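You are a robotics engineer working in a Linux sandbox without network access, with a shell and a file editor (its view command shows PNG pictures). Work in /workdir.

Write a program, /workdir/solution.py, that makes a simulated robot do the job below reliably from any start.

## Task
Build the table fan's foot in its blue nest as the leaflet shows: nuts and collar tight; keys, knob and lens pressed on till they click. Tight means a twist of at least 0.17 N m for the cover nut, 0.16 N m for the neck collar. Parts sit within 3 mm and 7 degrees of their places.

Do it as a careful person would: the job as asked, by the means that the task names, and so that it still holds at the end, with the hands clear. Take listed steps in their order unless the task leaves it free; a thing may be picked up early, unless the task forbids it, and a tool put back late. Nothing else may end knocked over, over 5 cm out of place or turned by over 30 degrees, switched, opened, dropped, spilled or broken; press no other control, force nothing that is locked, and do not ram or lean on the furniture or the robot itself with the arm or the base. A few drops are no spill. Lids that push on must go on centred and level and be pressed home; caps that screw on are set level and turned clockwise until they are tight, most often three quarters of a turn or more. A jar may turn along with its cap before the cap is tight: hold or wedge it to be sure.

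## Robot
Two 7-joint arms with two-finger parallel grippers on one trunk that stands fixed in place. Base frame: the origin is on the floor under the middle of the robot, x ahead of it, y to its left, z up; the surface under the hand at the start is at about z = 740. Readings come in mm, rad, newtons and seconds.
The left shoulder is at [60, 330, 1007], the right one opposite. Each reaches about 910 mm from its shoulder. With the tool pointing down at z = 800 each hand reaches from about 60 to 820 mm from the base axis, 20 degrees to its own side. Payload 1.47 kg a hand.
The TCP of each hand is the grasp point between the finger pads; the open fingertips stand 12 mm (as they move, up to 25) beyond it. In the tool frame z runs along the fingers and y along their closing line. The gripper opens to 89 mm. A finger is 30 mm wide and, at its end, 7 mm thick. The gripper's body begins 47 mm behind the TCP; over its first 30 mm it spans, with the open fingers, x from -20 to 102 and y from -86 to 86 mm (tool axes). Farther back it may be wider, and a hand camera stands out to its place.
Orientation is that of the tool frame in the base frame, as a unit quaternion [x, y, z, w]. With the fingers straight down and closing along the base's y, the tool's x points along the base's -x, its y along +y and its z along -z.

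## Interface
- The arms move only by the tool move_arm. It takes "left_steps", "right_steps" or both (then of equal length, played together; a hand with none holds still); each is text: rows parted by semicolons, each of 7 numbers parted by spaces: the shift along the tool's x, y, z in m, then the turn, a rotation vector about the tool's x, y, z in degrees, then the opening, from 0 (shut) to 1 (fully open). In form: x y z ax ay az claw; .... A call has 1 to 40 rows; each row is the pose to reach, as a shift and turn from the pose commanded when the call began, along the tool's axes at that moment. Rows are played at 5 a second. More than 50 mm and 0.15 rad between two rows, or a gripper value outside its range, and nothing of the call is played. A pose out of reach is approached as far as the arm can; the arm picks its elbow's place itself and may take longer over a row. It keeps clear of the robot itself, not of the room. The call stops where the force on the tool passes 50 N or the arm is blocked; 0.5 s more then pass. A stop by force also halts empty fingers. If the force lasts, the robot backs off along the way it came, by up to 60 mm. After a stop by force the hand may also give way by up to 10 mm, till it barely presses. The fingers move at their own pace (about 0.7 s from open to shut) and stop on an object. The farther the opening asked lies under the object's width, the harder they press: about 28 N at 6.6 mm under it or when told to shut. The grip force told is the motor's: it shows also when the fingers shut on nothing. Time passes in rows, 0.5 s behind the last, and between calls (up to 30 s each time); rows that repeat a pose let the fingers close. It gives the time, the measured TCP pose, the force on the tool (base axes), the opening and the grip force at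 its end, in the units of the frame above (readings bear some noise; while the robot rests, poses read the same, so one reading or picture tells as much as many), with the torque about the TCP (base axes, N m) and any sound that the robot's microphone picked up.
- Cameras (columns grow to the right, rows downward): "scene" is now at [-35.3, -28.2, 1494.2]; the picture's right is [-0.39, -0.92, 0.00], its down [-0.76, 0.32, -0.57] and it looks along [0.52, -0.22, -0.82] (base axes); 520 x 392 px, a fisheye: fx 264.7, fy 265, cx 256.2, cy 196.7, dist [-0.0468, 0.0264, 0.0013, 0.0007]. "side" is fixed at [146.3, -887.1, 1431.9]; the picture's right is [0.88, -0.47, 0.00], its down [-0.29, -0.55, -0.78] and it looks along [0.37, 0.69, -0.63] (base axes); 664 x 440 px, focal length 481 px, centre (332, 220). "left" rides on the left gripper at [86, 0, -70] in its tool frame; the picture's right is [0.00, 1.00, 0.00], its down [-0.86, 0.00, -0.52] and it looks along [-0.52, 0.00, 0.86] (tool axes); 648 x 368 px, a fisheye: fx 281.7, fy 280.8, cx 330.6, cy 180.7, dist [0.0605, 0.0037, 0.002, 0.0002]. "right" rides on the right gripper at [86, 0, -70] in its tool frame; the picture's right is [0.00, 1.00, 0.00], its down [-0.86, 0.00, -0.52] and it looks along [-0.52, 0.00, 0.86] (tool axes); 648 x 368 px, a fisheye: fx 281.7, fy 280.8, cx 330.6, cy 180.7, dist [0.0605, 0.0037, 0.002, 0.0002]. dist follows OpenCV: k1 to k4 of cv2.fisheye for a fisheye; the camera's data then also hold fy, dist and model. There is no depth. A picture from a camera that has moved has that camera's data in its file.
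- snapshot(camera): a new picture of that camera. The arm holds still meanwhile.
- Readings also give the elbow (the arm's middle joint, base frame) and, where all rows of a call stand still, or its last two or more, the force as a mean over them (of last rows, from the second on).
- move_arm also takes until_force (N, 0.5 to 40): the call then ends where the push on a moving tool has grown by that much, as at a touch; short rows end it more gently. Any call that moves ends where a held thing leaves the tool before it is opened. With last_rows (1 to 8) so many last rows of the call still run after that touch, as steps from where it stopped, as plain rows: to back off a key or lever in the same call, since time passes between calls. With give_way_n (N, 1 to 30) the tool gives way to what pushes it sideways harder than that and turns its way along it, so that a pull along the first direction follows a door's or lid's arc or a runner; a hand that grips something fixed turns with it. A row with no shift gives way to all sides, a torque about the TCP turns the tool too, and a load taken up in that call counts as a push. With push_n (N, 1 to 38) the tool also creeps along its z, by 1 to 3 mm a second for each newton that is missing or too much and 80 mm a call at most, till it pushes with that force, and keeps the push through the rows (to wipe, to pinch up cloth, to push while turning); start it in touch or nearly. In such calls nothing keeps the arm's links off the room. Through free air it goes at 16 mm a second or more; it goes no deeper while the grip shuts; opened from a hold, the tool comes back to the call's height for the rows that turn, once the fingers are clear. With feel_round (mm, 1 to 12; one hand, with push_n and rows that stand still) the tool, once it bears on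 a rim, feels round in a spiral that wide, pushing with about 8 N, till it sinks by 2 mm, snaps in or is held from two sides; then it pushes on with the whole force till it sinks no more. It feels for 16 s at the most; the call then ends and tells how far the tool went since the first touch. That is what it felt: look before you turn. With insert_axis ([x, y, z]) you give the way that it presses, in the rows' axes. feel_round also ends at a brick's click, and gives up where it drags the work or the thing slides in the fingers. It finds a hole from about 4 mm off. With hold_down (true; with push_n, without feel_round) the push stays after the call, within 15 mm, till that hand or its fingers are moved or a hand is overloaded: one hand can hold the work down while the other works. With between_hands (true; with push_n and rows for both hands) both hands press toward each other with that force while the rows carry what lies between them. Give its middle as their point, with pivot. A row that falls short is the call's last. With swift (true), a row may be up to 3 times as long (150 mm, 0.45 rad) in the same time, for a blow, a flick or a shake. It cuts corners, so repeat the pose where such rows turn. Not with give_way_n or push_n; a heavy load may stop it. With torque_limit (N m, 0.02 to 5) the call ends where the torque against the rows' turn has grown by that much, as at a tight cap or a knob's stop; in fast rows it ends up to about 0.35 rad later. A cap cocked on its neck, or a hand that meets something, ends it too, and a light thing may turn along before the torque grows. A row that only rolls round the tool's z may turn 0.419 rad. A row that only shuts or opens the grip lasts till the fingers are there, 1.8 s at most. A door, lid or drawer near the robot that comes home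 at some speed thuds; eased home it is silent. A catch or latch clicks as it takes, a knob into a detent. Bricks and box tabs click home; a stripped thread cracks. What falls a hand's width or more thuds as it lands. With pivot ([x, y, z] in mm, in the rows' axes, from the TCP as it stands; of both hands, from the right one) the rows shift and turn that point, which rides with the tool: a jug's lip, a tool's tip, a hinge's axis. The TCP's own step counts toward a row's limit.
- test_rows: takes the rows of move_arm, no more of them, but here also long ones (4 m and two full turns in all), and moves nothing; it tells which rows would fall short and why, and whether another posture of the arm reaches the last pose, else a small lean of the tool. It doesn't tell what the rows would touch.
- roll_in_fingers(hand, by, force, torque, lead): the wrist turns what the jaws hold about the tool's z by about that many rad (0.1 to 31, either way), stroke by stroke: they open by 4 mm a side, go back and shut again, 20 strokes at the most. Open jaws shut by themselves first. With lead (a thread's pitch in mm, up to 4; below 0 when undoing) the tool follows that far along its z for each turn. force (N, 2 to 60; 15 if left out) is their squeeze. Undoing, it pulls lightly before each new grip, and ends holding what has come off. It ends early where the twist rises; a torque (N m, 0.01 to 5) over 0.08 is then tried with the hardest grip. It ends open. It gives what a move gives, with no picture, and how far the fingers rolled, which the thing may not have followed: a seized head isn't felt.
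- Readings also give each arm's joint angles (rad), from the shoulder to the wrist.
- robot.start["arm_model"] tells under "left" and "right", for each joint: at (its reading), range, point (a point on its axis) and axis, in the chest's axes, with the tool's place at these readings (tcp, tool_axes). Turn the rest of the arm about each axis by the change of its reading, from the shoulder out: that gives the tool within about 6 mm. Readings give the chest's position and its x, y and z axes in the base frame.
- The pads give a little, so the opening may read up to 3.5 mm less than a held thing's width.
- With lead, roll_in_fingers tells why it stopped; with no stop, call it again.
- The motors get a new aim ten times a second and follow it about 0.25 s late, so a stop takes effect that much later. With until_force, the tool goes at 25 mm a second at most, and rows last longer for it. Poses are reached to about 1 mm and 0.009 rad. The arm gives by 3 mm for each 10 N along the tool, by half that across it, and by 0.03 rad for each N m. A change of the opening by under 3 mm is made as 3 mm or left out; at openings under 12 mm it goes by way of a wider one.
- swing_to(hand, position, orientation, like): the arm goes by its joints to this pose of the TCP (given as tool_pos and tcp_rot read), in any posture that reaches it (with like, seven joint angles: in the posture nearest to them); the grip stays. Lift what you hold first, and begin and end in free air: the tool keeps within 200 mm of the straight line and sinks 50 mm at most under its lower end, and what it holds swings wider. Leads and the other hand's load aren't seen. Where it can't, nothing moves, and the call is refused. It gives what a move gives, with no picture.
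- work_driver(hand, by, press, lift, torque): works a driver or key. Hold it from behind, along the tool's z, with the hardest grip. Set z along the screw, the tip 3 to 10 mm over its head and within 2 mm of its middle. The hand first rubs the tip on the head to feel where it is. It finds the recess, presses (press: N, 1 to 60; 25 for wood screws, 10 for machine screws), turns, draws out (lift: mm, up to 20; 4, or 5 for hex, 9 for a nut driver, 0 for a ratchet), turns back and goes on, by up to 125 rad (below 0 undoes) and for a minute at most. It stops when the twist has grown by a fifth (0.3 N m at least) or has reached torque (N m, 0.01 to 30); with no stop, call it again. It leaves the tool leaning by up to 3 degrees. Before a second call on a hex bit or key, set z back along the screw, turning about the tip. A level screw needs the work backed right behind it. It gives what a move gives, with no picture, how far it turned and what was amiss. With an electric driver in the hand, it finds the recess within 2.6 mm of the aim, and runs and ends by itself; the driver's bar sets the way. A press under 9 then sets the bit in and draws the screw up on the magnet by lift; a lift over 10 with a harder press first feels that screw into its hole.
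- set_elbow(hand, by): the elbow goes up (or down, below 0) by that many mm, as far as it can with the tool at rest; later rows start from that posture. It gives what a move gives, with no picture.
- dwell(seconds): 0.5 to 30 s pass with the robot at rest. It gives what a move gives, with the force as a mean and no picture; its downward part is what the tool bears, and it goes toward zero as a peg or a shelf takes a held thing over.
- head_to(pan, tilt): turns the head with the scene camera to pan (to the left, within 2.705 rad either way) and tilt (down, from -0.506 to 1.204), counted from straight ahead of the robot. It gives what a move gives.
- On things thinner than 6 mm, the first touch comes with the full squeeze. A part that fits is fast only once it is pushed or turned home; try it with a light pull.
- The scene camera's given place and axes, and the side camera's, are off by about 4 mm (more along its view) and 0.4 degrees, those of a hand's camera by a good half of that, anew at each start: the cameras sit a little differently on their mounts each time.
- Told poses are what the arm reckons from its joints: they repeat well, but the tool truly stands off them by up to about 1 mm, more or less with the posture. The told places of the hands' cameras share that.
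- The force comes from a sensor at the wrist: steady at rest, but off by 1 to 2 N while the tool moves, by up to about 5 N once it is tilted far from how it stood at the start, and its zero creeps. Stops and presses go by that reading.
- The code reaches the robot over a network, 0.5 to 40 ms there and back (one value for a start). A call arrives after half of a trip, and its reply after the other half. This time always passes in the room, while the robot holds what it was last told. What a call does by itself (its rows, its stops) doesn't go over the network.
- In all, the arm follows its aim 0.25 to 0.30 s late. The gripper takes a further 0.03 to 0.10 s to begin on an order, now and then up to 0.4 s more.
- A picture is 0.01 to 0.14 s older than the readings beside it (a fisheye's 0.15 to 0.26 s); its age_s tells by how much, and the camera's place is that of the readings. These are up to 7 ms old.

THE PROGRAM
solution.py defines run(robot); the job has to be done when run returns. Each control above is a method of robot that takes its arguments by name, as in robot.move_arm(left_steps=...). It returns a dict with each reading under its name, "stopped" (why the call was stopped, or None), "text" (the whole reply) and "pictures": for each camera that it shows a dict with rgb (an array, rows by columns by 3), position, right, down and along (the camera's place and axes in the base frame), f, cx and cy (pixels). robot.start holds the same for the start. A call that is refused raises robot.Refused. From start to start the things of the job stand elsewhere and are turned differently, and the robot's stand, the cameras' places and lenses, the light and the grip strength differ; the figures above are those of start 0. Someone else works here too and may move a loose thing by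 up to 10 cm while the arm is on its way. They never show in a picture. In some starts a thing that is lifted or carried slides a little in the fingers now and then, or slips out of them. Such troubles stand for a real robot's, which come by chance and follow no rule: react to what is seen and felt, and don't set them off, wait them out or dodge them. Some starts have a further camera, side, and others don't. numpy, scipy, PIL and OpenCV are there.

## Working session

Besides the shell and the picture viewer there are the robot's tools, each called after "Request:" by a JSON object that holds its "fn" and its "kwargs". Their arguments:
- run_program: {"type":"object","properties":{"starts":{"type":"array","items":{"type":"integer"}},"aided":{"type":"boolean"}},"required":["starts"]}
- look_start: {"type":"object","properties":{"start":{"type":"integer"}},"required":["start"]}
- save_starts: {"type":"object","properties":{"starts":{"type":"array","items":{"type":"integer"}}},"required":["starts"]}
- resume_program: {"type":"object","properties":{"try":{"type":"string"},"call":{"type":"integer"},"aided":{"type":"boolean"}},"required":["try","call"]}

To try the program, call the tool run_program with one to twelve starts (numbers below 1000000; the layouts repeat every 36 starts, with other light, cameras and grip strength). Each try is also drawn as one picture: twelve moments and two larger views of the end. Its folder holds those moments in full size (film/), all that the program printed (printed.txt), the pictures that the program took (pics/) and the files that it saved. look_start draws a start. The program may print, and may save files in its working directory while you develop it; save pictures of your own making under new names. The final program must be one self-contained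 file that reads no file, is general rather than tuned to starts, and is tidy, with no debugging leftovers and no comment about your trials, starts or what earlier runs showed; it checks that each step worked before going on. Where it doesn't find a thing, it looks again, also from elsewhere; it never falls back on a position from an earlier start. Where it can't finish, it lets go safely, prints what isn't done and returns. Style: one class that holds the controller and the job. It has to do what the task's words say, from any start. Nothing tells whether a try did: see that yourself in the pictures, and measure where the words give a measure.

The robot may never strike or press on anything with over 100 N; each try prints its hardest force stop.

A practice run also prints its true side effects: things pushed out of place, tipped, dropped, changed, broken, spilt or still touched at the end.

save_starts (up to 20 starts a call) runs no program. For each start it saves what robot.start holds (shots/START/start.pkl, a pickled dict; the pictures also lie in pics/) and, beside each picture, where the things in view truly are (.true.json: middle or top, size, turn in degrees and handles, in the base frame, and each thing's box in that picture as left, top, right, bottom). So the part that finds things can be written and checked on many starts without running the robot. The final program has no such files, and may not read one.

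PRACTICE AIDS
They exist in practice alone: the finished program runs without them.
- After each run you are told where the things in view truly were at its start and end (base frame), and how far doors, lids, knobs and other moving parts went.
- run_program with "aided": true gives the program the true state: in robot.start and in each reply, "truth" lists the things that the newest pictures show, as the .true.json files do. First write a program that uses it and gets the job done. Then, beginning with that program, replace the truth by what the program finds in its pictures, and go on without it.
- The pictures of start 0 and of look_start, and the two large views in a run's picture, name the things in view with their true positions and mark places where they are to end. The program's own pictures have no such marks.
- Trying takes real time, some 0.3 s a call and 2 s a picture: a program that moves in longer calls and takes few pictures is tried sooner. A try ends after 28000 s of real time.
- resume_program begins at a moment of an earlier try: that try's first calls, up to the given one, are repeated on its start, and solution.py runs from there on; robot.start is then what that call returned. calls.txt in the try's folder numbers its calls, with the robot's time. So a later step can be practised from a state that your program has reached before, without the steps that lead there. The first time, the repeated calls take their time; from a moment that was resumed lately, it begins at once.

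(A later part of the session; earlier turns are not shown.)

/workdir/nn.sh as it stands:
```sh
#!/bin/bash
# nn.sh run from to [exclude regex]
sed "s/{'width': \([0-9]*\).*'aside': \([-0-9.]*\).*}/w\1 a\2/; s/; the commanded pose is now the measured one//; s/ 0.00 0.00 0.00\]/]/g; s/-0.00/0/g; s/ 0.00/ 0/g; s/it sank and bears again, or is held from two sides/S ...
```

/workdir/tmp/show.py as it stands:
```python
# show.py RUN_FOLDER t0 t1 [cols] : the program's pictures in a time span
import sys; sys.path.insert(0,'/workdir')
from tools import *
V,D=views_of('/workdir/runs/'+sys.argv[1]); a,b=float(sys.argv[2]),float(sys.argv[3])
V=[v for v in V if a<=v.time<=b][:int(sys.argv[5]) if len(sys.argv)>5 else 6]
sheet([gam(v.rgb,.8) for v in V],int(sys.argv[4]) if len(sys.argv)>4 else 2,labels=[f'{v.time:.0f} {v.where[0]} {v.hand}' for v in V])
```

View /workdir/tmp/a.png

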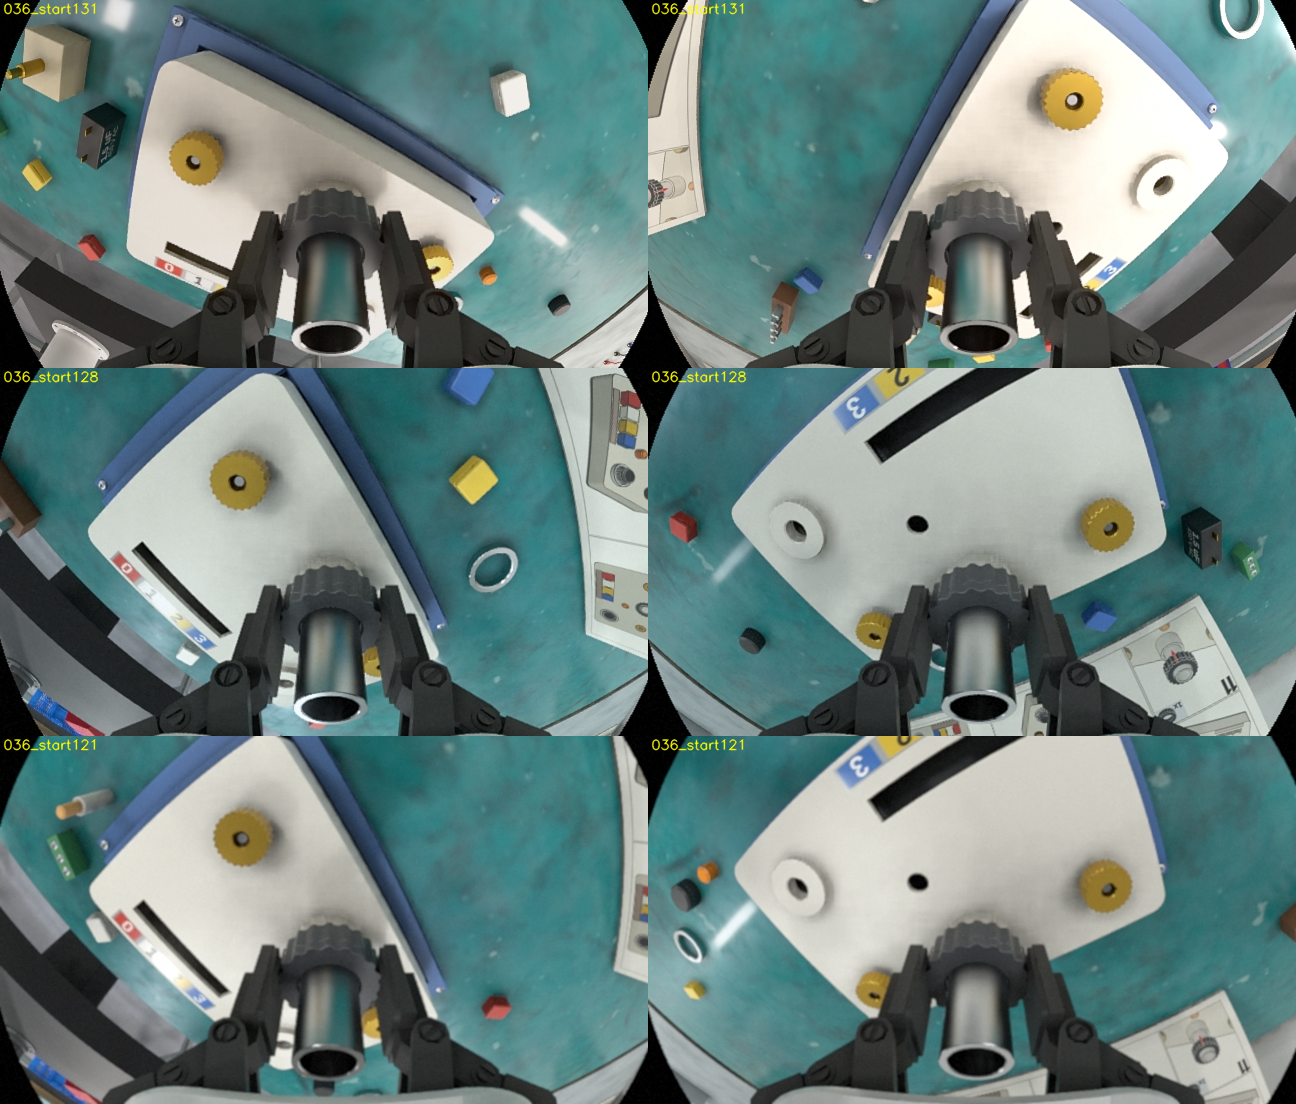

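Request:
{"fn": "run_program", "kwargs": {"starts": [132,133,134,135,136,137,138,139,140,141,142,143]}}

```text
start 132: the program ran to its end; ended at 1701 s after 878 calls; force stops 0; side effects: none; picture: runs/037_start132/film.png
truly, at the start (base frame, mm): iron weight middle [669.0, 262.0, 750.0], turned 138.0 degrees; iron weight middle [670.0, 120.0, 750.0], turned -176.0 degrees; run capacitor middle [562.0, 513.0, 756.0], turned -168.0 degrees; terminal block middle [608.0, 325.0, 749.0], turned 80.0 degrees; speed switch middle [431.0, 369.0, 764.0], turned 81.0 degrees; clockwork timer middle [527.0, 279.0, 766.0], turned -176.0 degrees; pilot lamp middle [714.0, 418.0, 763.0], turned 172.0 degrees; top cover middle [631.0, -211.0, 770.0], turned -86.0 degrees; trim ring middle [394.0, -325.0, 744.0], turned -131.0 degrees; neck tube middle [515.0, -228.0, 775.0], turned -65.0 degrees; cover nut middle [461.0, 265.0, 746.0], turned 85.0 degrees; cover nut middle [412.0, 54.0, 746.0], turned -132.0 degrees; piano key middle [655.0, -16.0, 747.0], turned 58.0 degrees; piano key middle [380.0, 127.0, 747.0], turned 117.0 degrees; piano key middle [669.0, 39.0, 747.0], turned -165.0 degrees; piano key middle [506.0, 418.0, 747.0], turned -126.0 degrees
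truly, at the end (base frame, mm): iron weight middle [571.0, -18.0, 766.0], turned 117.0 degrees; iron weight middle [571.0, 117.0, 766.0], turned -177.0 degrees; run capacitor middle [573.0, 49.0, 772.0], turned 90.0 degrees; terminal block middle [529.0, 102.0, 765.0], turned 90.0 degrees; speed switch middle [493.0, 84.0, 780.0], turned -90.0 degrees; clockwork timer middle [498.0, -12.0, 782.0], turned 180.0 degrees; pilot lamp middle [531.0, 42.0, 779.0], turned 135.0 degrees; top cover middle [535.0, 49.0, 786.0], turned -90.0 degrees; trim ring middle [499.0, -12.0, 798.0], turned -91.0 degrees; neck tube middle [574.0, 49.0, 829.0], turned -35.0 degrees; cover nut middle [571.0, -18.0, 800.0], turned 46.0 degrees; cover nut middle [571.0, 118.0, 800.0], turned -134.0 degrees; piano key middle [493.0, 117.0, 803.0], turned 89.0 degrees; piano key middle [493.0, 95.0, 803.0], turned 89.0 degrees; piano key middle [493.0, 73.0, 803.0], turned -90.0 degrees; piano key middle [493.0, 51.0, 803.0], turned 90.0 degrees
Trying again: the switch has slid in the fingers
built 19 real 1933 cpu 35

start 133: the program ran to its end; ended at 1716 s after 927 calls; force stops 0; side effects: none; picture: runs/037_start133/film.png
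truly, at the start (base frame, mm): iron weight middle [662.0, 152.0, 750.0], turned 62.0 degrees; iron weight middle [445.0, 158.0, 750.0], turned -146.0 degrees; run capacitor middle [382.0, 158.0, 756.0], turned 79.0 degrees; terminal block middle [733.0, 110.0, 749.0], turned 10.0 degrees; speed switch middle [457.0, 405.0, 764.0], turned 9.0 degrees; clockwork timer middle [462.0, 272.0, 766.0], turned -51.0 degrees; pilot lamp middle [536.0, 162.0, 763.0], turned -53.0 degrees; top cover middle [563.0, -330.0, 770.0], turned -81.0 degrees; trim ring middle [711.0, 11.0, 744.0], turned 124.0 degrees; neck tube middle [379.0, -195.0, 775.0], turned 49.0 degrees; cover nut middle [659.0, 298.0, 746.0], turned -9.0 degrees; cover nut middle [569.0, 241.0, 746.0], turned -132.0 degrees; piano key middle [746.0, -169.0, 747.0], turned -81.0 degrees; piano key middle [405.0, -124.0, 747.0], turned -134.0 degrees; piano key middle [707.0, -257.0, 747.0], turned 90.0 degrees; piano key middle [410.0, -273.0, 747.0], turned 112.0 degrees
truly, at the end (base frame, mm): iron weight middle [571.0, -119.0, 766.0], turned 103.0 degrees; iron weight middle [571.0, 17.0, 766.0], turned -145.0 degrees; run capacitor middle [573.0, -50.0, 772.0], turned 90.0 degrees; terminal block middle [529.0, 2.0, 765.0], turned -90.0 degrees; speed switch middle [493.0, -16.0, 780.0], turned -90.0 degrees; clockwork timer middle [498.0, -112.0, 782.0], turned -90.0 degrees; pilot lamp middle [531.0, -58.0, 779.0], turned -71.0 degrees; top cover middle [535.0, -50.0, 786.0], turned -90.0 degrees; trim ring middle [499.0, -112.0, 798.0], turned 125.0 degrees; neck tube middle [573.0, -51.0, 829.0], turned 60.0 degrees; cover nut middle [571.0, -118.0, 800.0], turned -80.0 degrees; cover nut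 middle [571.0, 18.0, 800.0], turned 93.0 degrees; piano key middle [493.0, 17.0, 803.0], turned -90.0 degrees; piano key middle [493.0, -5.0, 803.0], turned -89.0 degrees; piano key middle [493.0, -27.0, 803.0], turned 91.0 degrees; piano key middle [493.0, -49.0, 803.0], turned 91.0 degrees
Trying again: the weight is not between the fingers
built 19 real 1957 cpu 38

start 134: the program ran to its end; ended at 2131 s after 1175 calls; force stops 0; side effects: none; picture: runs/037_start134/film.png
truly, at the start (base frame, mm): iron weight middle [738.0, 29.0, 750.0], turned 80.0 degrees; iron weight middle [671.0, 184.0, 750.0], turned 55.0 degrees; run capacitor middle [487.0, 312.0, 756.0], turned 102.0 degrees; terminal block middle [638.0, 117.0, 749.0], turned -32.0 degrees; speed switch middle [534.0, 228.0, 764.0], turned -159.0 degrees; clockwork timer middle [503.0, 136.0, 766.0], turned 174.0 degrees; pilot lamp middle [761.0, 353.0, 763.0], turned 23.0 degrees; top cover middle [637.0, -393.0, 770.0], turned 1.0 degrees; trim ring middle [407.0, -479.0, 744.0], turned 60.0 degrees; neck tube middle [498.0, -391.0, 775.0], turned -170.0 degrees; cover nut middle [701.0, 88.0, 746.0], turned 79.0 degrees; cover nut middle [760.0, 253.0, 746.0], turned 51.0 degrees; piano key middle [386.0, -253.0, 747.0], turned -63.0 degrees; piano key middle [360.0, -107.0, 747.0], turned 6.0 degrees; piano key middle [665.0, -19.0, 747.0], turned 86.0 degrees; piano key middle [677.0, -86.0, 747.0], turned -61.0 degrees
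truly, at the end (base frame, mm): iron weight middle [571.0, -118.0, 766.0], turned 125.0 degrees; iron weight middle [572.0, 17.0, 766.0], turned 46.0 degrees; terminal block middle [529.0, 2.0, 765.0], turned -90.0 degrees; speed switch middle [493.0, -17.0, 780.0], turned -90.0 degrees; clockwork timer middle [499.0, -113.0, 782.0], turned 90.0 degrees; pilot lamp middle [531.0, -59.0, 779.0], turned -30.0 degrees; top cover middle [536.0, -51.0, 786.0], turned -90.0 degrees; trim ring middle [500.0, -113.0, 798.0], turned 110.0 degrees; neck tube middle [574.0, -51.0, 829.0], turned -131.0 degrees; cover nut middle [571.0, 18.0, 800.0], turned 68.0 degrees; cover nut middle [571.0, -118.0, 800.0], turned 10.0 degrees; piano key middle [493.0, 16.0, 803.0], turned -89.0 degrees; piano key middle [493.0, -6.0, 803.0], turned -91.0 degrees; piano key middle [493.0, -28.0, 803.0], turned -89.0 degrees; piano key middle [493.0, -50.0, 803.0], turned -90.0 degrees; timer knob middle [499.0, -113.0, 808.0], turned 55.0 degrees
Trying again: the weight slipped out
Trying again: the weight slipped out
Trying again: the terminal block has slid in the fingers
Trying again: the switch slipped out
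Trying again: the red key has slid in the fingers
Trying again: the tube has slid in the fingers
built 19 real 2348 cpu 43

start 135: the program ran to its end; ended at 1909 s after 952 calls; force stops 0; side effects: none; picture: runs/037_start135/film.png
truly, at the start (base frame, mm): iron weight middle [555.0, 228.0, 750.0], turned 148.0 degrees; iron weight middle [726.0, 344.0, 750.0], turned 88.0 degrees; run capacitor middle [347.0, 68.0, 756.0], turned 126.0 degrees; terminal block middle [630.0, -37.0, 749.0], turned 144.0 degrees; speed switch middle [444.0, 253.0, 764.0], turned 66.0 degrees; clockwork timer middle [465.0, 449.0, 766.0], turned -44.0 degrees; pilot lamp middle [373.0, 284.0, 763.0], turned 114.0 degrees; top cover middle [595.0, -255.0, 770.0], turned -80.0 degrees; trim ring middle [498.0, -458.0, 744.0], turned 23.0 degrees; neck tube middle [338.0, -190.0, 775.0], turned -143.0 degrees; cover nut middle [361.0, 220.0, 746.0], turned -29.0 degrees; cover nut middle [597.0, 363.0, 746.0], turned -113.0 degrees; piano key middle [646.0, -99.0, 747.0], turned -132.0 degrees; piano key middle [654.0, 168.0, 747.0], turned 18.0 degrees; piano key middle [387.0, -257.0, 747.0], turned -68.0 degrees; piano key middle [355.0, -78.0, 747.0], turned 32.0 degrees
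truly, at the end (base frame, mm): iron weight middle [520.0, -68.0, 766.0], turned 118.0 degrees; iron weight middle [521.0, 68.0, 766.0], turned 68.0 degrees; run capacitor middle [523.0, 0.0, 772.0], turned 90.0 degrees; terminal block middle [479.0, 52.0, 765.0], turned -90.0 degrees; speed switch middle [443.0, 34.0, 780.0], turned -90.0 degrees; clockwork timer middle [448.0, -62.0, 782.0], turned 180.0 degrees; pilot lamp middle [481.0, -8.0, 779.0], turned 102.0 degrees; top cover middle [485.0, 0.0, 786.0], turned -90.0 degrees; trim ring middle [449.0, -62.0, 798.0], turned 73.0 degrees; neck tube middle [523.0, 0.0, 829.0], turned -128.0 degrees; cover nut middle [521.0, 68.0, 800.0], turned -67.0 degrees; cover nut middle [521.0, -68.0, 800.0], turned -171.0 degrees; piano key middle [443.0, 67.0, 803.0], turned 89.0 degrees; piano key middle [443.0, 45.0, 803.0], turned 90.0 degrees; piano key middle [443.0, 23.0, 803.0], turned -90.0 degrees; piano key middle [443.0, 1.0, 803.0], turned 90.0 degrees
Trying again: the knob is not where it was
Trying again: the knob is not where it was
Trying again: the tube slipped out
built 19 real 2104 cpu 110

start 136: the program ran to its end; ended at 2252 s after 1182 calls; force stops 0; side effects: none; picture: runs/037_start136/film.png
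truly, at the start (base frame, mm): iron weight middle [742.0, -131.0, 750.0], turned 176.0 degrees; iron weight middle [676.0, 117.0, 750.0], turned 114.0 degrees; run capacitor middle [563.0, 133.0, 756.0], turned 134.0 degrees; terminal block middle [432.0, 189.0, 749.0], turned -59.0 degrees; speed switch middle [773.0, 154.0, 764.0], turned 70.0 degrees; clockwork timer middle [693.0, 367.0, 766.0], turned 35.0 degrees; pilot lamp middle [711.0, 203.0, 763.0], turned -145.0 degrees; top cover middle [725.0, -358.0, 770.0], turned -92.0 degrees; trim ring middle [467.0, -434.0, 744.0], turned 40.0 degrees; neck tube middle [484.0, -302.0, 775.0], turned 179.0 degrees; cover nut middle [609.0, 394.0, 746.0], turned -103.0 degrees; cover nut middle [452.0, 262.0, 746.0], turned 94.0 degrees; piano key middle [574.0, -213.0, 747.0], turned 105.0 degrees; piano key middle [515.0, -219.0, 747.0], turned 125.0 degrees; piano key middle [575.0, -402.0, 747.0], turned -170.0 degrees; piano key middle [498.0, 135.0, 747.0], turned -29.0 degrees
truly, at the end (base frame, mm): iron weight middle [621.0, -118.0, 766.0], turned 175.0 degrees; iron weight middle [622.0, 17.0, 766.0], turned 74.0 degrees; run capacitor middle [623.0, -50.0, 772.0], turned 90.0 degrees; terminal block middle [579.0, 2.0, 765.0], turned -90.0 degrees; speed switch middle [543.0, -16.0, 780.0], turned -90.0 degrees; clockwork timer middle [548.0, -112.0, 782.0], turned 0.0 degrees; pilot lamp middle [581.0, -58.0, 779.0], turned -179.0 degrees; top cover middle [586.0, -50.0, 786.0], turned -90.0 degrees; trim ring middle [549.0, -112.0, 798.0], turned 70.0 degrees; neck tube middle [623.0, -50.0, 829.0], turned -151.0 degrees; cover nut middle [621.0, -118.0, 800.0], turned -156.0 degrees; cover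 nut middle [621.0, 18.0, 800.0], turned 32.0 degrees; piano key middle [543.0, 17.0, 803.0], turned -90.0 degrees; piano key middle [543.0, -5.0, 803.0], turned 90.0 degrees; piano key middle [543.0, -27.0, 803.0], turned -90.0 degrees; piano key middle [543.0, -49.0, 803.0], turned -91.0 degrees
Trying again: the capacitor is not between the fingers
Trying again: the capacitor slipped out
Trying again: the timer slipped out
built 19 real 2384 cpu 136

start 137: the program ran to its end; ended at 1749 s after 905 calls; force stops 0; side effects: none; picture: runs/037_start137/film.png
truly, at the start (base frame, mm): iron weight middle [692.0, 319.0, 750.0], turned -13.0 degrees; iron weight middle [675.0, 113.0, 750.0], turned 75.0 degrees; run capacitor middle [496.0, 502.0, 756.0], turned -162.0 degrees; terminal block middle [397.0, 446.0, 749.0], turned -15.0 degrees; speed switch middle [378.0, 358.0, 764.0], turned -94.0 degrees; clockwork timer middle [425.0, 261.0, 766.0], turned 84.0 degrees; pilot lamp middle [531.0, 350.0, 763.0], turned 107.0 degrees; top cover middle [685.0, -270.0, 770.0], turned -114.0 degrees; trim ring middle [721.0, -48.0, 744.0], turned 175.0 degrees; neck tube middle [482.0, -159.0, 775.0], turned 26.0 degrees; cover nut middle [638.0, 481.0, 746.0], turned 55.0 degrees; cover nut middle [665.0, 171.0, 746.0], turned 86.0 degrees; piano key middle [483.0, 398.0, 747.0], turned -143.0 degrees; piano key middle [710.0, 214.0, 747.0], turned -88.0 degrees; piano key middle [420.0, -75.0, 747.0], turned 48.0 degrees; piano key middle [482.0, 314.0, 747.0], turned -33.0 degrees
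truly, at the end (base frame, mm): iron weight middle [571.0, 167.0, 766.0], turned -33.0 degrees; iron weight middle [571.0, 31.0, 766.0], turned 74.0 degrees; run capacitor middle [573.0, 100.0, 772.0], turned 90.0 degrees; terminal block middle [529.0, 152.0, 765.0], turned -90.0 degrees; speed switch middle [493.0, 134.0, 780.0], turned -90.0 degrees; clockwork timer middle [498.0, 38.0, 782.0], turned 90.0 degrees; pilot lamp middle [531.0, 92.0, 779.0], turned 74.0 degrees; top cover middle [535.0, 101.0, 786.0], turned -90.0 degrees; trim ring middle [498.0, 38.0, 798.0], turned 135.0 degrees; neck tube middle [573.0, 101.0, 829.0], turned 45.0 degrees; cover nut middle [571.0, 168.0, 800.0], turned 8.0 degrees; cover nut middle [571.0, 32.0, 800.0], turned 47.0 degrees; piano key middle [493.0, 167.0, 803.0], turned 90.0 degrees; piano key middle [493.0, 145.0, 803.0], turned -90.0 degrees; piano key middle [493.0, 123.0, 803.0], turned -90.0 degrees; piano key middle [493.0, 101.0, 803.0], turned -89.0 degrees
Trying again: the collar is not between the fingers
built 19 real 1946 cpu 38

start 138: the program ran to its end; ended at 2814 s after 1690 calls; force stops 0; side effects: none; picture: runs/037_start138/film.png
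truly, at the start (base frame, mm): iron weight middle [567.0, 274.0, 750.0], turned 82.0 degrees; iron weight middle [628.0, 401.0, 750.0], turned 63.0 degrees; run capacitor middle [878.0, 204.0, 756.0], turned 83.0 degrees; terminal block middle [709.0, -13.0, 749.0], turned 102.0 degrees; speed switch middle [792.0, 215.0, 764.0], turned -100.0 degrees; clockwork timer middle [730.0, 158.0, 766.0], turned 111.0 degrees; pilot lamp middle [747.0, 270.0, 763.0], turned 172.0 degrees; top cover middle [673.0, -377.0, 770.0], turned -170.0 degrees; trim ring middle [478.0, -308.0, 744.0], turned 169.0 degrees; neck tube middle [554.0, -245.0, 775.0], turned -136.0 degrees; cover nut middle [451.0, 267.0, 746.0], turned 130.0 degrees; cover nut middle [575.0, 148.0, 746.0], turned 77.0 degrees; piano key middle [434.0, -97.0, 747.0], turned 79.0 degrees; piano key middle [784.0, -53.0, 747.0], turned -27.0 degrees; piano key middle [704.0, -154.0, 747.0], turned -157.0 degrees; piano key middle [460.0, 73.0, 747.0], turned -156.0 degrees
truly, at the end (base frame, mm): iron weight middle [621.0, -118.0, 766.0], turned 50.0 degrees; iron weight middle [622.0, 18.0, 766.0], turned 34.0 degrees; run capacitor middle [623.0, -51.0, 772.0], turned 90.0 degrees; terminal block middle [580.0, 2.0, 765.0], turned 90.0 degrees; speed switch middle [543.0, -16.0, 780.0], turned -90.0 degrees; clockwork timer middle [548.0, -112.0, 782.0], turned 90.0 degrees; pilot lamp middle [581.0, -58.0, 779.0], turned 134.0 degrees; top cover middle [585.0, -50.0, 786.0], turned -90.0 degrees; trim ring middle [548.0, -112.0, 798.0], turned -91.0 degrees; neck tube middle [622.0, -50.0, 829.0], turned -116.0 degrees; cover nut middle [621.0, -118.0, 800.0], turned 70.0 degrees; cover nut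 middle [621.0, 18.0, 800.0], turned 48.0 degrees; piano key middle [543.0, 17.0, 803.0], turned 90.0 degrees; piano key middle [543.0, -5.0, 803.0], turned -90.0 degrees; piano key middle [543.0, -27.0, 803.0], turned 90.0 degrees; piano key middle [543.0, -49.0, 803.0], turned -91.0 degrees
Trying again: the capacitor did not go in
Trying again: the switch is not between the fingers
Trying again: the knob did not go in
built 19 real 2946 cpu 59

start 139: the program ran to its end; ended at 1788 s after 949 calls; force stops 0; side effects: none; picture: runs/037_start139/film.png
truly, at the start (base frame, mm): iron weight middle [527.0, 270.0, 750.0], turned 36.0 degrees; iron weight middle [880.0, 292.0, 750.0], turned -147.0 degrees; run capacitor middle [719.0, 382.0, 756.0], turned -86.0 degrees; terminal block middle [746.0, 52.0, 749.0], turned -74.0 degrees; speed switch middle [689.0, 269.0, 764.0], turned -123.0 degrees; clockwork timer middle [489.0, 348.0, 766.0], turned 15.0 degrees; pilot lamp middle [724.0, 437.0, 763.0], turned -74.0 degrees; top cover middle [684.0, -212.0, 770.0], turned -21.0 degrees; trim ring middle [718.0, -63.0, 744.0], turned 127.0 degrees; neck tube middle [530.0, -121.0, 775.0], turned 169.0 degrees; cover nut middle [459.0, -26.0, 746.0], turned 163.0 degrees; cover nut middle [788.0, 212.0, 746.0], turned -178.0 degrees; piano key middle [427.0, 53.0, 747.0], turned 20.0 degrees; piano key middle [523.0, -176.0, 747.0], turned -109.0 degrees; piano key middle [466.0, -83.0, 747.0], turned 152.0 degrees; piano key middle [567.0, 347.0, 747.0], turned 61.0 degrees
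truly, at the end (base frame, mm): iron weight middle [621.0, 117.0, 766.0], turned 25.0 degrees; iron weight middle [621.0, -18.0, 766.0], turned -168.0 degrees; run capacitor middle [623.0, 49.0, 772.0], turned -91.0 degrees; terminal block middle [579.0, 101.0, 765.0], turned -90.0 degrees; speed switch middle [543.0, 84.0, 780.0], turned -90.0 degrees; clockwork timer middle [549.0, -13.0, 782.0], turned 0.0 degrees; pilot lamp middle [581.0, 42.0, 779.0], turned -115.0 degrees; top cover middle [585.0, 49.0, 786.0], turned -90.0 degrees; trim ring middle [549.0, -13.0, 798.0], turned 136.0 degrees; neck tube middle [623.0, 49.0, 829.0], turned 179.0 degrees; cover nut middle [621.0, 118.0, 800.0], turned -106.0 degrees; cover nut middle [621.0, -18.0, 800.0], turned 146.0 degrees; piano key middle [543.0, 117.0, 803.0], turned -90.0 degrees; piano key middle [543.0, 95.0, 803.0], turned -91.0 degrees; piano key middle [543.0, 73.0, 803.0], turned -90.0 degrees; piano key middle [543.0, 51.0, 803.0], turned -91.0 degrees
Trying again: the arm was stopped: out of reach
built 19 real 1976 cpu 40

start 140: the program ran to its end; ended at 1970 s after 1097 calls; force stops 0; side effects: none; picture: runs/037_start140/film.png
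truly, at the start (base frame, mm): iron weight middle [562.0, 212.0, 750.0], turned -159.0 degrees; iron weight middle [695.0, 163.0, 750.0], turned -158.0 degrees; run capacitor middle [629.0, 313.0, 756.0], turned -172.0 degrees; terminal block middle [740.0, 252.0, 749.0], turned 107.0 degrees; speed switch middle [398.0, 138.0, 764.0], turned -92.0 degrees; clockwork timer middle [406.0, 384.0, 766.0], turned 131.0 degrees; pilot lamp middle [441.0, 264.0, 763.0], turned -53.0 degrees; top cover middle [647.0, -403.0, 770.0], turned 61.0 degrees; trim ring middle [405.0, -383.0, 744.0], turned -82.0 degrees; neck tube middle [399.0, -277.0, 775.0], turned 79.0 degrees; cover nut middle [529.0, 301.0, 746.0], turned 47.0 degrees; cover nut middle [706.0, -15.0, 746.0], turned 20.0 degrees; piano key middle [710.0, 53.0, 747.0], turned 113.0 degrees; piano key middle [447.0, 198.0, 747.0], turned 62.0 degrees; piano key middle [408.0, -74.0, 747.0], turned -15.0 degrees; piano key middle [372.0, 229.0, 747.0], turned -155.0 degrees
truly, at the end (base frame, mm): iron weight middle [572.0, 68.0, 766.0], turned -169.0 degrees; iron weight middle [570.0, -68.0, 766.0], turned 173.0 degrees; run capacitor middle [573.0, -1.0, 772.0], turned 90.0 degrees; terminal block middle [529.0, 52.0, 765.0], turned -90.0 degrees; speed switch middle [493.0, 34.0, 780.0], turned -90.0 degrees; clockwork timer middle [498.0, -62.0, 782.0], turned 90.0 degrees; pilot lamp middle [531.0, -8.0, 779.0], turned -84.0 degrees; top cover middle [535.0, -1.0, 786.0], turned -90.0 degrees; trim ring middle [498.0, -63.0, 798.0], turned -32.0 degrees; neck tube middle [572.0, -1.0, 829.0], turned 99.0 degrees; cover nut middle [571.0, 68.0, 800.0], turned 1.0 degrees; cover nut middle [571.0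, -68.0, 800.0], turned -7.0 degrees; piano key middle [493.0, 67.0, 803.0], turned -91.0 degrees; piano key middle [493.0, 45.0, 803.0], turned 90.0 degrees; piano key middle [493.0, 23.0, 803.0], turned 90.0 degrees; piano key middle [493.0, 1.0, 803.0], turned 89.0 degrees
Trying again: the fingers met something on the way to the weight
Trying again: the weight has slid in the fingers
Trying again: the nut slipped out
Trying again: the red key slipped out
built 19 real 2132 cpu 55

start 141: the program ran to its end; ended at 2124 s after 1141 calls; force stops 0; side effects: none; picture: runs/037_start141/film.png
truly, at the start (base frame, mm): iron weight middle [856.0, 176.0, 750.0], turned 24.0 degrees; iron weight middle [814.0, 281.0, 750.0], turned -48.0 degrees; run capacitor middle [555.0, 319.0, 756.0], turned -95.0 degrees; terminal block middle [727.0, 97.0, 749.0], turned 143.0 degrees; speed switch middle [533.0, 147.0, 764.0], turned 153.0 degrees; clockwork timer middle [701.0, 201.0, 766.0], turned -75.0 degrees; pilot lamp middle [504.0, 216.0, 763.0], turned 51.0 degrees; top cover middle [680.0, -390.0, 770.0], turned -99.0 degrees; trim ring middle [451.0, -367.0, 744.0], turned -122.0 degrees; neck tube middle [539.0, -374.0, 775.0], turned 58.0 degrees; cover nut middle [642.0, 407.0, 746.0], turned -21.0 degrees; cover nut middle [483.0, 284.0, 746.0], turned 147.0 degrees; piano key middle [496.0, -308.0, 747.0], turned -109.0 degrees; piano key middle [452.0, 152.0, 747.0], turned 72.0 degrees; piano key middle [827.0, -134.0, 747.0], turned 54.0 degrees; piano key middle [765.0, -85.0, 747.0], turned 5.0 degrees
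truly, at the end (base frame, mm): iron weight middle [670.0, -118.0, 766.0], turned 5.0 degrees; iron weight middle [670.0, 18.0, 766.0], turned -68.0 degrees; run capacitor middle [673.0, -50.0, 772.0], turned -90.0 degrees; terminal block middle [629.0, 2.0, 765.0], turned 90.0 degrees; speed switch middle [593.0, -16.0, 780.0], turned -90.0 degrees; clockwork timer middle [599.0, -112.0, 782.0], turned -90.0 degrees; pilot lamp middle [631.0, -58.0, 779.0], turned 29.0 degrees; top cover middle [635.0, -51.0, 786.0], turned -90.0 degrees; trim ring middle [599.0, -113.0, 798.0], turned 168.0 degrees; neck tube middle [673.0, -50.0, 829.0], turned 88.0 degrees; cover nut middle [671.0, 18.0, 800.0], turned -68.0 degrees; cover nut middle [671.0, -118.0, 800.0], turned 115.0 degrees; piano key middle [593.0, 17.0, 803.0], turned -89.0 degrees; piano key middle [593.0, -5.0, 803.0], turned -90.0 degrees; piano key middle [593.0, -27.0, 803.0], turned 90.0 degrees; piano key middle [593.0, -49.0, 803.0], turned -89.0 degrees
Trying again: the thread of the nut did not catch
built 19 real 2253 cpu 84

start 142: the program ran to its end; ended at 1834 s after 957 calls; force stops 0; side effects: none; picture: runs/037_start142/film.png
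truly, at the start (base frame, mm): iron weight middle [531.0, 310.0, 750.0], turned 38.0 degrees; iron weight middle [427.0, 241.0, 750.0], turned -27.0 degrees; run capacitor middle [714.0, 530.0, 756.0], turned 164.0 degrees; terminal block middle [427.0, 131.0, 749.0], turned 137.0 degrees; speed switch middle [740.0, 167.0, 764.0], turned -180.0 degrees; clockwork timer middle [776.0, 423.0, 766.0], turned -34.0 degrees; pilot lamp middle [666.0, 355.0, 763.0], turned 147.0 degrees; top cover middle [671.0, -268.0, 770.0], turned -22.0 degrees; trim ring middle [499.0, -202.0, 744.0], turned -27.0 degrees; neck tube middle [476.0, 68.0, 775.0], turned -7.0 degrees; cover nut middle [522.0, 442.0, 746.0], turned 145.0 degrees; cover nut middle [693.0, 300.0, 746.0], turned -141.0 degrees; piano key middle [517.0, 250.0, 747.0], turned -87.0 degrees; piano key middle [404.0, 53.0, 747.0], turned -85.0 degrees; piano key middle [513.0, -92.0, 747.0], turned 101.0 degrees; piano key middle [728.0, 95.0, 747.0], turned 157.0 degrees
truly, at the end (base frame, mm): iron weight middle [621.0, 168.0, 766.0], turned 17.0 degrees; iron weight middle [621.0, 32.0, 766.0], turned -48.0 degrees; run capacitor middle [623.0, 100.0, 772.0], turned 89.0 degrees; terminal block middle [579.0, 152.0, 765.0], turned 90.0 degrees; speed switch middle [543.0, 134.0, 780.0], turned -90.0 degrees; clockwork timer middle [548.0, 38.0, 782.0], turned 0.0 degrees; pilot lamp middle [581.0, 92.0, 779.0], turned 127.0 degrees; top cover middle [585.0, 100.0, 786.0], turned -90.0 degrees; trim ring middle [548.0, 39.0, 798.0], turned -7.0 degrees; neck tube middle [623.0, 100.0, 829.0], turned 4.0 degrees; cover nut middle [621.0, 32.0, 800.0], turned 87.0 degrees; cover nut middle [621.0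, 168.0, 800.0], turned -177.0 degrees; piano key middle [543.0, 167.0, 803.0], turned -90.0 degrees; piano key middle [543.0, 145.0, 803.0], turned -90.0 degrees; piano key middle [543.0, 123.0, 803.0], turned 90.0 degrees; piano key middle [542.0, 101.0, 803.0], turned -90.0 degrees
built 19 real 1969 cpu 47

start 143: the program ran to its end; ended at 2023 s after 1075 calls; force stops 0; side effects: none; picture: runs/037_start143/film.png
truly, at the start (base frame, mm): iron weight middle [788.0, 189.0, 750.0], turned -56.0 degrees; iron weight middle [771.0, 319.0, 750.0], turned 29.0 degrees; run capacitor middle [503.0, -98.0, 756.0], turned -158.0 degrees; terminal block middle [652.0, 241.0, 749.0], turned 34.0 degrees; speed switch middle [809.0, -93.0, 764.0], turned -25.0 degrees; clockwork timer middle [731.0, 447.0, 766.0], turned 28.0 degrees; pilot lamp middle [728.0, 106.0, 763.0], turned 169.0 degrees; top cover middle [762.0, -365.0, 770.0], turned 126.0 degrees; trim ring middle [567.0, -362.0, 744.0], turned -73.0 degrees; neck tube middle [585.0, -187.0, 775.0], turned 71.0 degrees; cover nut middle [830.0, 8.0, 746.0], turned -55.0 degrees; cover nut middle [645.0, 176.0, 746.0], turned 160.0 degrees; piano key middle [733.0, -155.0, 747.0], turned 106.0 degrees; piano key middle [495.0, 275.0, 747.0], turned 28.0 degrees; piano key middle [579.0, 240.0, 747.0], turned 19.0 degrees; piano key middle [525.0, 339.0, 747.0], turned -56.0 degrees
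truly, at the end (base frame, mm): iron weight middle [671.0, -68.0, 766.0], turned -86.0 degrees; iron weight middle [671.0, 67.0, 766.0], turned 9.0 degrees; run capacitor middle [673.0, 0.0, 772.0], turned -90.0 degrees; terminal block middle [629.0, 52.0, 765.0], turned 89.0 degrees; speed switch middle [593.0, 34.0, 780.0], turned -90.0 degrees; clockwork timer middle [598.0, -62.0, 782.0], turned 0.0 degrees; pilot lamp middle [631.0, -8.0, 779.0], turned 149.0 degrees; top cover middle [635.0, 0.0, 786.0], turned -90.0 degrees; trim ring middle [598.0, -62.0, 798.0], turned -44.0 degrees; neck tube middle [672.0, 0.0, 829.0], turned 81.0 degrees; cover nut middle [671.0, -68.0, 800.0], turned -75.0 degrees; cover nut middle [671.0, 68.0, 800.0], turned 130.0 degrees; piano key middle [593.0, 67.0, 803.0], turned -89.0 degrees; piano key middle [593.0, 45.0, 803.0], turned -90.0 degrees; piano key middle [593.0, 23.0, 803.0], turned -90.0 degrees; piano key middle [593.0, 1.0, 803.0], turned -90.0 degrees
Trying again: the white key has slid in the fingers
built 19 real 2214 cpu 59
```

```bash
cd /workdir; cp -r src tmp/src_ctx9a; grep -n "capacitor\|terminal block " runs/037_start134/notes.txt | cut -c1-60; for r in 135 138 139 141; do grep TROUBLE runs/037_start$r/notes.txt; done; ./nn.sh 037_start138 0 9999 | grep "^ *[0-9.]* #[0-9]* [a-z]" | cut -c1-110
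```

```text
42: 309.9 #187 capacitor left {'width': 38, 'aside': 0} 0 Tr
51: 351.1 #216 terminal block left {'width': 14, 'aside': 0}
56: 376.4 #234 TROUBLE the terminal block has slid in the fi
58: 392.2 #243 terminal block left {'width': 14, 'aside': 0}
1458.8 #741 TROUBLE the knob is not where it was
1494.4 #750 TROUBLE the knob is not where it was
1616.9 #819 TROUBLE the tube slipped out
 577.5 #406 TROUBLE the capacitor did not go in
 844.8 #605 TROUBLE the switch is not between the fingers
2518.7 #1543 TROUBLE the knob did not go in
 739.9 #493 TROUBLE the arm was stopped: out of reach
 955.7 #628 TROUBLE the thread of the nut did not catch
  33.0 #19 calibrated [584.4 -50.8 739.2 0 0 -90.2] 0.65 [0.86 1.93 -4.93 -0.13 -0.11 -0.14]
  75.7 #46 calibrated [584.9 -49.6 739.9 0 0 -90.0] 0.68 [0.83 1.18 1.17 0.16 0.17 -0.01]
  88.0 #58 weight left w46 a0 0 True [627.4 401.1 739.9] 11.00
 148.4 #89 weight left w46 a 0 False [567.0 274.3 739.9] 6.47
 185.5 #107 weight right w46 a0 0 True [485.0 210.1 739.9 0 0 -9.98] 11.00
 234.0 #137 capacitor left w38 a-7.8 38 False [877.5 204.5 739.9 0 0 83.1] 1.98
 276.4 #162 capacitor left w38 a0 0 True [724.5 228.6 739.9 0 0 -36.6] 10.40
 596.0 #416 capacitor left w38 a0 0 True [724.2 229.0 739.9 0 0 -36.4] 10.40
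 718.5 #516 terminal block left w14 a-9.4 14 False [709.2 -13.07 739.9 0 0 102.0] 5.53
 750.7 #534 terminal block left w14 a0 0 True [705.3 90.1 739.9 0 0 -77.9] 9.30
 787.8 #564 lamp left w12 a0 0 True [746.6 270.8 739.9] 10.92
 832.2 #598 switch left w74 a-8.3 14 False [791.0 215.6 739.9 0 0 80.3] 1.78
 887.4 #632 switch left w74 a-8.3 38 False [876.0 243.9 739.9 0 0 77.8] -1.22
 925.0 #654 switch left w24 a0 0 True [744.6 250.1 739.9 0 0 -132.5] 10.41
1073.6 #766 red key left w24 a0 0 True [434.7 -97.1 739.9 0 0 79.1] 10.73
1130.6 #801 switch left w24 a0 0 True [542.7 -15.60 755.9 0 0 -90.2] 0.79
1183.2 #838 red key left w24 a0 0 True [434.2 -97.2 739.9 0 0 -100.9] 10.73
1239.7 #876 timer left w40 a0 0 True [729.1 158.4 739.9 0 0 21.67] 10.69
1287.7 #911 cover right w34 a0 0 True [671.7 -377.2 739.9 0 0 -169.9] 10.37
1342.2 #946 nut right w23 a0 0 True [574.7 149.3 739.9] 11.00
1648.7 #1005 nut left w23 a 0 False [451.3 267.2 739.9] 7.23
1685.8 #1027 nut right w23 a0 0 True [443.7 249.2 739.9 0 0 -10.10] 11.00
1910.6 #1078 red key right w24 a0 0 True [434.4 -97.4 739.9 0 0 -100.8] 10.78
1972.2 #1127 white key left w24 a-10.3 38 False [783.4 -52.1 739.9 0 0 152.8] 2.45
2016.9 #1148 white key left w24 a-5 0 True [704.5 68.9 739.9 0 0 -57.3] 4.24
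2062.2 #1178 yellow key right w24 a-5 0 True [703.6 -154.1 739.9 0 0 23.51] 9.15
2109.4 #1210 blue key right w24 a5 0 True [460.2 73.4 739.9 0 0 24.78] 9.14
2148.4 #1238 trim ring right w43 a0 0 True [477.3 -308.1 739.9] 9.31
2190.0 #1268 lens right w15 a0 0 True [415.7 -281.3 739.9] 10.99
2258.5 #1319 knob right w28 a0 0 True [417.9 -21.73 739.9] 10.96
2533.3 #1552 knob right w28 a0 0 True [418.6 -21.93 739.2 0 0 20.03] 10.93
2575.1 #1585 tube right w25 a0 0 True [553.9 -244.8 739.9] 11.00
2614.8 #1619 collar right w45 a0 0 True [554.1 -532.6 739.9] 11.00
```

```bash
cd /workdir && ./nn.sh 037_start138 276 345 "" 130; echo ...; ./nn.sh 037_start138 590 720 "" 130; echo; ./nn.sh 037_start138 2258 2330 "" 130; echo ...; ./nn.sh 037_start138 2518 2576 "" 130; python3 tmp/show.py 037_start138 285 630 2 8
```

```text
 276.4 #162 capacitor left w38 a0 0 True [724.5 228.6 739.9 0 0 -36.6] 10.40
 280.2 #166   seen [0.37 -0.11 0 0 0 -179.4] 0.62 0.56
 287.3 #170   astride [0.68 -0.82 0 0 0 -0.88] 0.51 [-0.20 -0.35 -1.12 0 0 -0.36] 0.48
 291.6 #174   gripped 38.00 [-0.02 -0.96 0 0 0 -1.73] 0.38 [-0.02 -1.08 -0.09 0.05 0.10 -1.73]
 301.3 #181   slide 0.25 38.00
 301.3 #181   nest [0.28 1.22 1.08 -0.11 -0.03 -0.53] 0.44
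 308.1 #186   lowered [0.54 0.63 -5.68 -0.34 0 0.21] [0.10 -0.09 -0.70]
 316.0 #192   lowered [-0.64 -0.29 -5.68 0.34 -0.11 0.10] [-0.30 -0.41 -2.20]
 323.1 #198   tried [0.00 0] [0.04 0.32 -5.58 0.23 0.35 0.21] [0.20 -0.10 0.10]
 330.3 #204   tried [-0.80 0] [-1.75 -0.02 -4.78 -0.34 -0.23 0.21] [-0.40 -0.01 0.50]
 337.7 #210   tried [0.80 0] [0.94 0.64 -5.68 0.23 -0.23 0.21] [-0.10 0 -0.10]
 345.0 #216   tried [0.00 -0.80] [0.46 -0.57 -5.98 -0.35 0.34 0.21] [-0.21 0.30 0.10]
...
 592.1 #413   set down [724.2 229.0 738.6 0.17 -0.16 -36.4]
 596.0 #416 capacitor left w38 a0 0 True [724.2 229.0 739.9 0 0 -36.4] 10.40
 599.6 #420   seen [-0.08 1.28 0 0 0 -178.2] 0.71 0.63
 606.7 #424   astride [-0.27 -0.92 0 0 0 -0.09] 0.54 [-0.21 -0.10 -0.24 0 0 0.43] 0.55
 613.5 #430   gripped 38.00 [0.00 -1.14 0 0 0 0.14] 0.49 [0.00 -1.02 -0.32 0.21 0.15 0.14]
 624.0 #437   slide 0.25 38.00
 624.0 #437   nest [0.28 1.30 0.93 -0.12 -0.01 -0.43] 0.44
 630.5 #442   lowered [0.83 0.26 -6.90 0.23 -0.34 0.17] [-0.01 -0.40 -1.20]
 638.2 #448   lowered [-0.67 -0.12 -6.30 0.34 -0.23 0.17] [-0.70 0.21 -0.40]
 645.4 #454   tried [0.00 0] [-1.27 -0.02 -5.90 0.23 -0.34 -0.29] [-0.10 -0.10 0.60]
 652.5 #460   tried [-0.80 0] [-0.47 -0.43 -6.90 -0.34 0.23 0.17] [0.50 0.29 0]
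 659.5 #466   tried [0.80 0] [1.53 -0.04 -7.00 0.23 0.23 -0.29] [0.10 0.20 0.30]
 666.6 #472   tried [0.00 -0.80] [0.52 -1.43 -6.80 -0.23 -0.23 0.17] [0.70 0.39 -0.10]
 673.7 #478   tried [0.00 0.80] [0.25 1.67 -7.10 0.34 -0.23 -0.29] [0.20 0 0.10]
 681.0 #484   tried [-0.80 -0.80] [-1.67 -0.61 -5.50 -0.23 0.23 0.17] [-0.20 0.10 0.40]
 689.1 #490   tried [-0.80 0.80] [-0.46 1.37 -6.90 -0.23 0.23 -0.29] [0.70 -0.10 0]
 696.0 #496   tried [0.80 -0.80] [1.03 0.06 -7.00 0.34 0.23 0.28] [0.80 -0.31 -0.09]
 703.1 #502   tried [0.80 0.80] [1.44 1.06 -6.90 -0.23 -0.34 -0.17] [0.20 0.10 0]
 710.4 #508   tried [-1.60 0] [-1.87 -0.21 -1.40 0.23 0.23 -0.17] [0.10 -0.20 0.90]
 712.1 #509   lowered [-1.97 -0.01 1.10 0.23 0.23 -0.17] [-0.11 -0.50 -0.89]
 718.5 #516   nest [0.17 0.34 0.28 -0.10 -0.02 -0.03] 0.58
 718.5 #516   inspected [0.67 -0.06 0 0 0 -0.50] 0.23
 718.5 #516 terminal block left w14 a-9.4 14 False [709.2 -13.07 739.9 0 0 102.0] 5.53

2258.5 #1319 knob right w28 a0 0 True [417.9 -21.73 739.9] 10.96
2261.6 #1321   seen [-0.56 0.54 -0.70] 0.68 0.62
2268.6 #1325   astride [0.85 -0.98 0] 0.39 [0.07 -0.15 -0.32] 0.42
2274.9 #1331   gripped 27.90 [0.36 0.19 0] 0.32 [-0.37 0.19 -0.51 0.06 0.34 0]
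2281.1 #1337   slide -0.25 27.90
2281.1 #1337   nest [-0.42 0.39 -0.27 -0.16 0.11 -0.72] 0.89
2286.4 #1341   lowered [0.03 0.15 -7.46 0.13 -0.09 0.15] [0.12 0.25 -0.50]
2294.1 #1347   lowered [0.75 0.82 -6.66 0.13 -0.09 0.26] [0.72 0.35 -1.00]
2301.5 #1353   tried [0.00 0] [1.07 0.82 -6.26 0.13 -0.09 -0.32] [-1.50 -1.16 -0.09]
2308.7 #1359   tried [-0.80 0] [-0.16 0.08 -7.36 0.09 0.13 -0.10] [-1.64 -0.78 -0.30]
2315.4 #1365   tried [0.80 0] [1.08 -0.13 -7.46 0.09 0.13 -0.10] [-1.60 -0.87 0]
2319.7 #1369   tried [0.00 -0.80] [-0.09 -0.74 -7.76 0.09 0.13 -0.10] [-1.73 -1.44 0.20]
2326.6 #1375   tried [0.00 0.80] [0.37 0.69 -6.56 0.09 0.13 -0.10] [-1.25 -1.28 -0.20]
...
2518.7 #1543   tried [0.80 2.40] [1.28 2.06 -5.96 0.13 -0.09 -0.21] [-1.69 -1.54 -0.09]
2518.7 #1543 TROUBLE the knob did not go in
2529.4 #1549   set down [418.6 -21.93 738.9 -0.35 0.46 20.03]
2533.3 #1552 knob right w28 a0 0 True [418.6 -21.93 739.2 0 0 20.03] 10.93
2535.6 #1554   seen [-1.02 1.14 0 0 0 -20.03] 0.66 0.61
2542.6 #1558   astride [1.29 -0.77 0] 0.33 [-0.04 -0.02 -0.25] 0.45
2546.7 #1562   gripped 27.50 [0.87 -0.17 0] 0.27 [1.41 -0.17 -0.04 0.02 0.11 0]
2553.0 #1568   slide -0.25 27.50
2553.0 #1568   nest [-0.26 0.29 -1.47 -0.19 0.08 -0.73] 0.90
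2558.0 #1572   lowered [0.72 0.53 -8.58 0.08 0.24 -0.10] [0.03 0.22 -0.70]
2561.1 #1574   lowered [-0.55 0.83 -2.18 -0.06 0.34 -0.10] [0.91 1.05 -1.50]
2562.7 #1575   press 8.00 829.60 [-1.07 1.74 -8.51] False
2564.2 #1576   press 13.33 829.30 [-2.22 1.30 -13.23] False
2565.8 #1577     >> heard: snap
2565.8 #1577   press 18.67 828.30 [-1.62 1.35 -18.16] True
2575.1 #1585 tube right w25 a0 0 True [553.9 -244.8 739.9] 11.00
```

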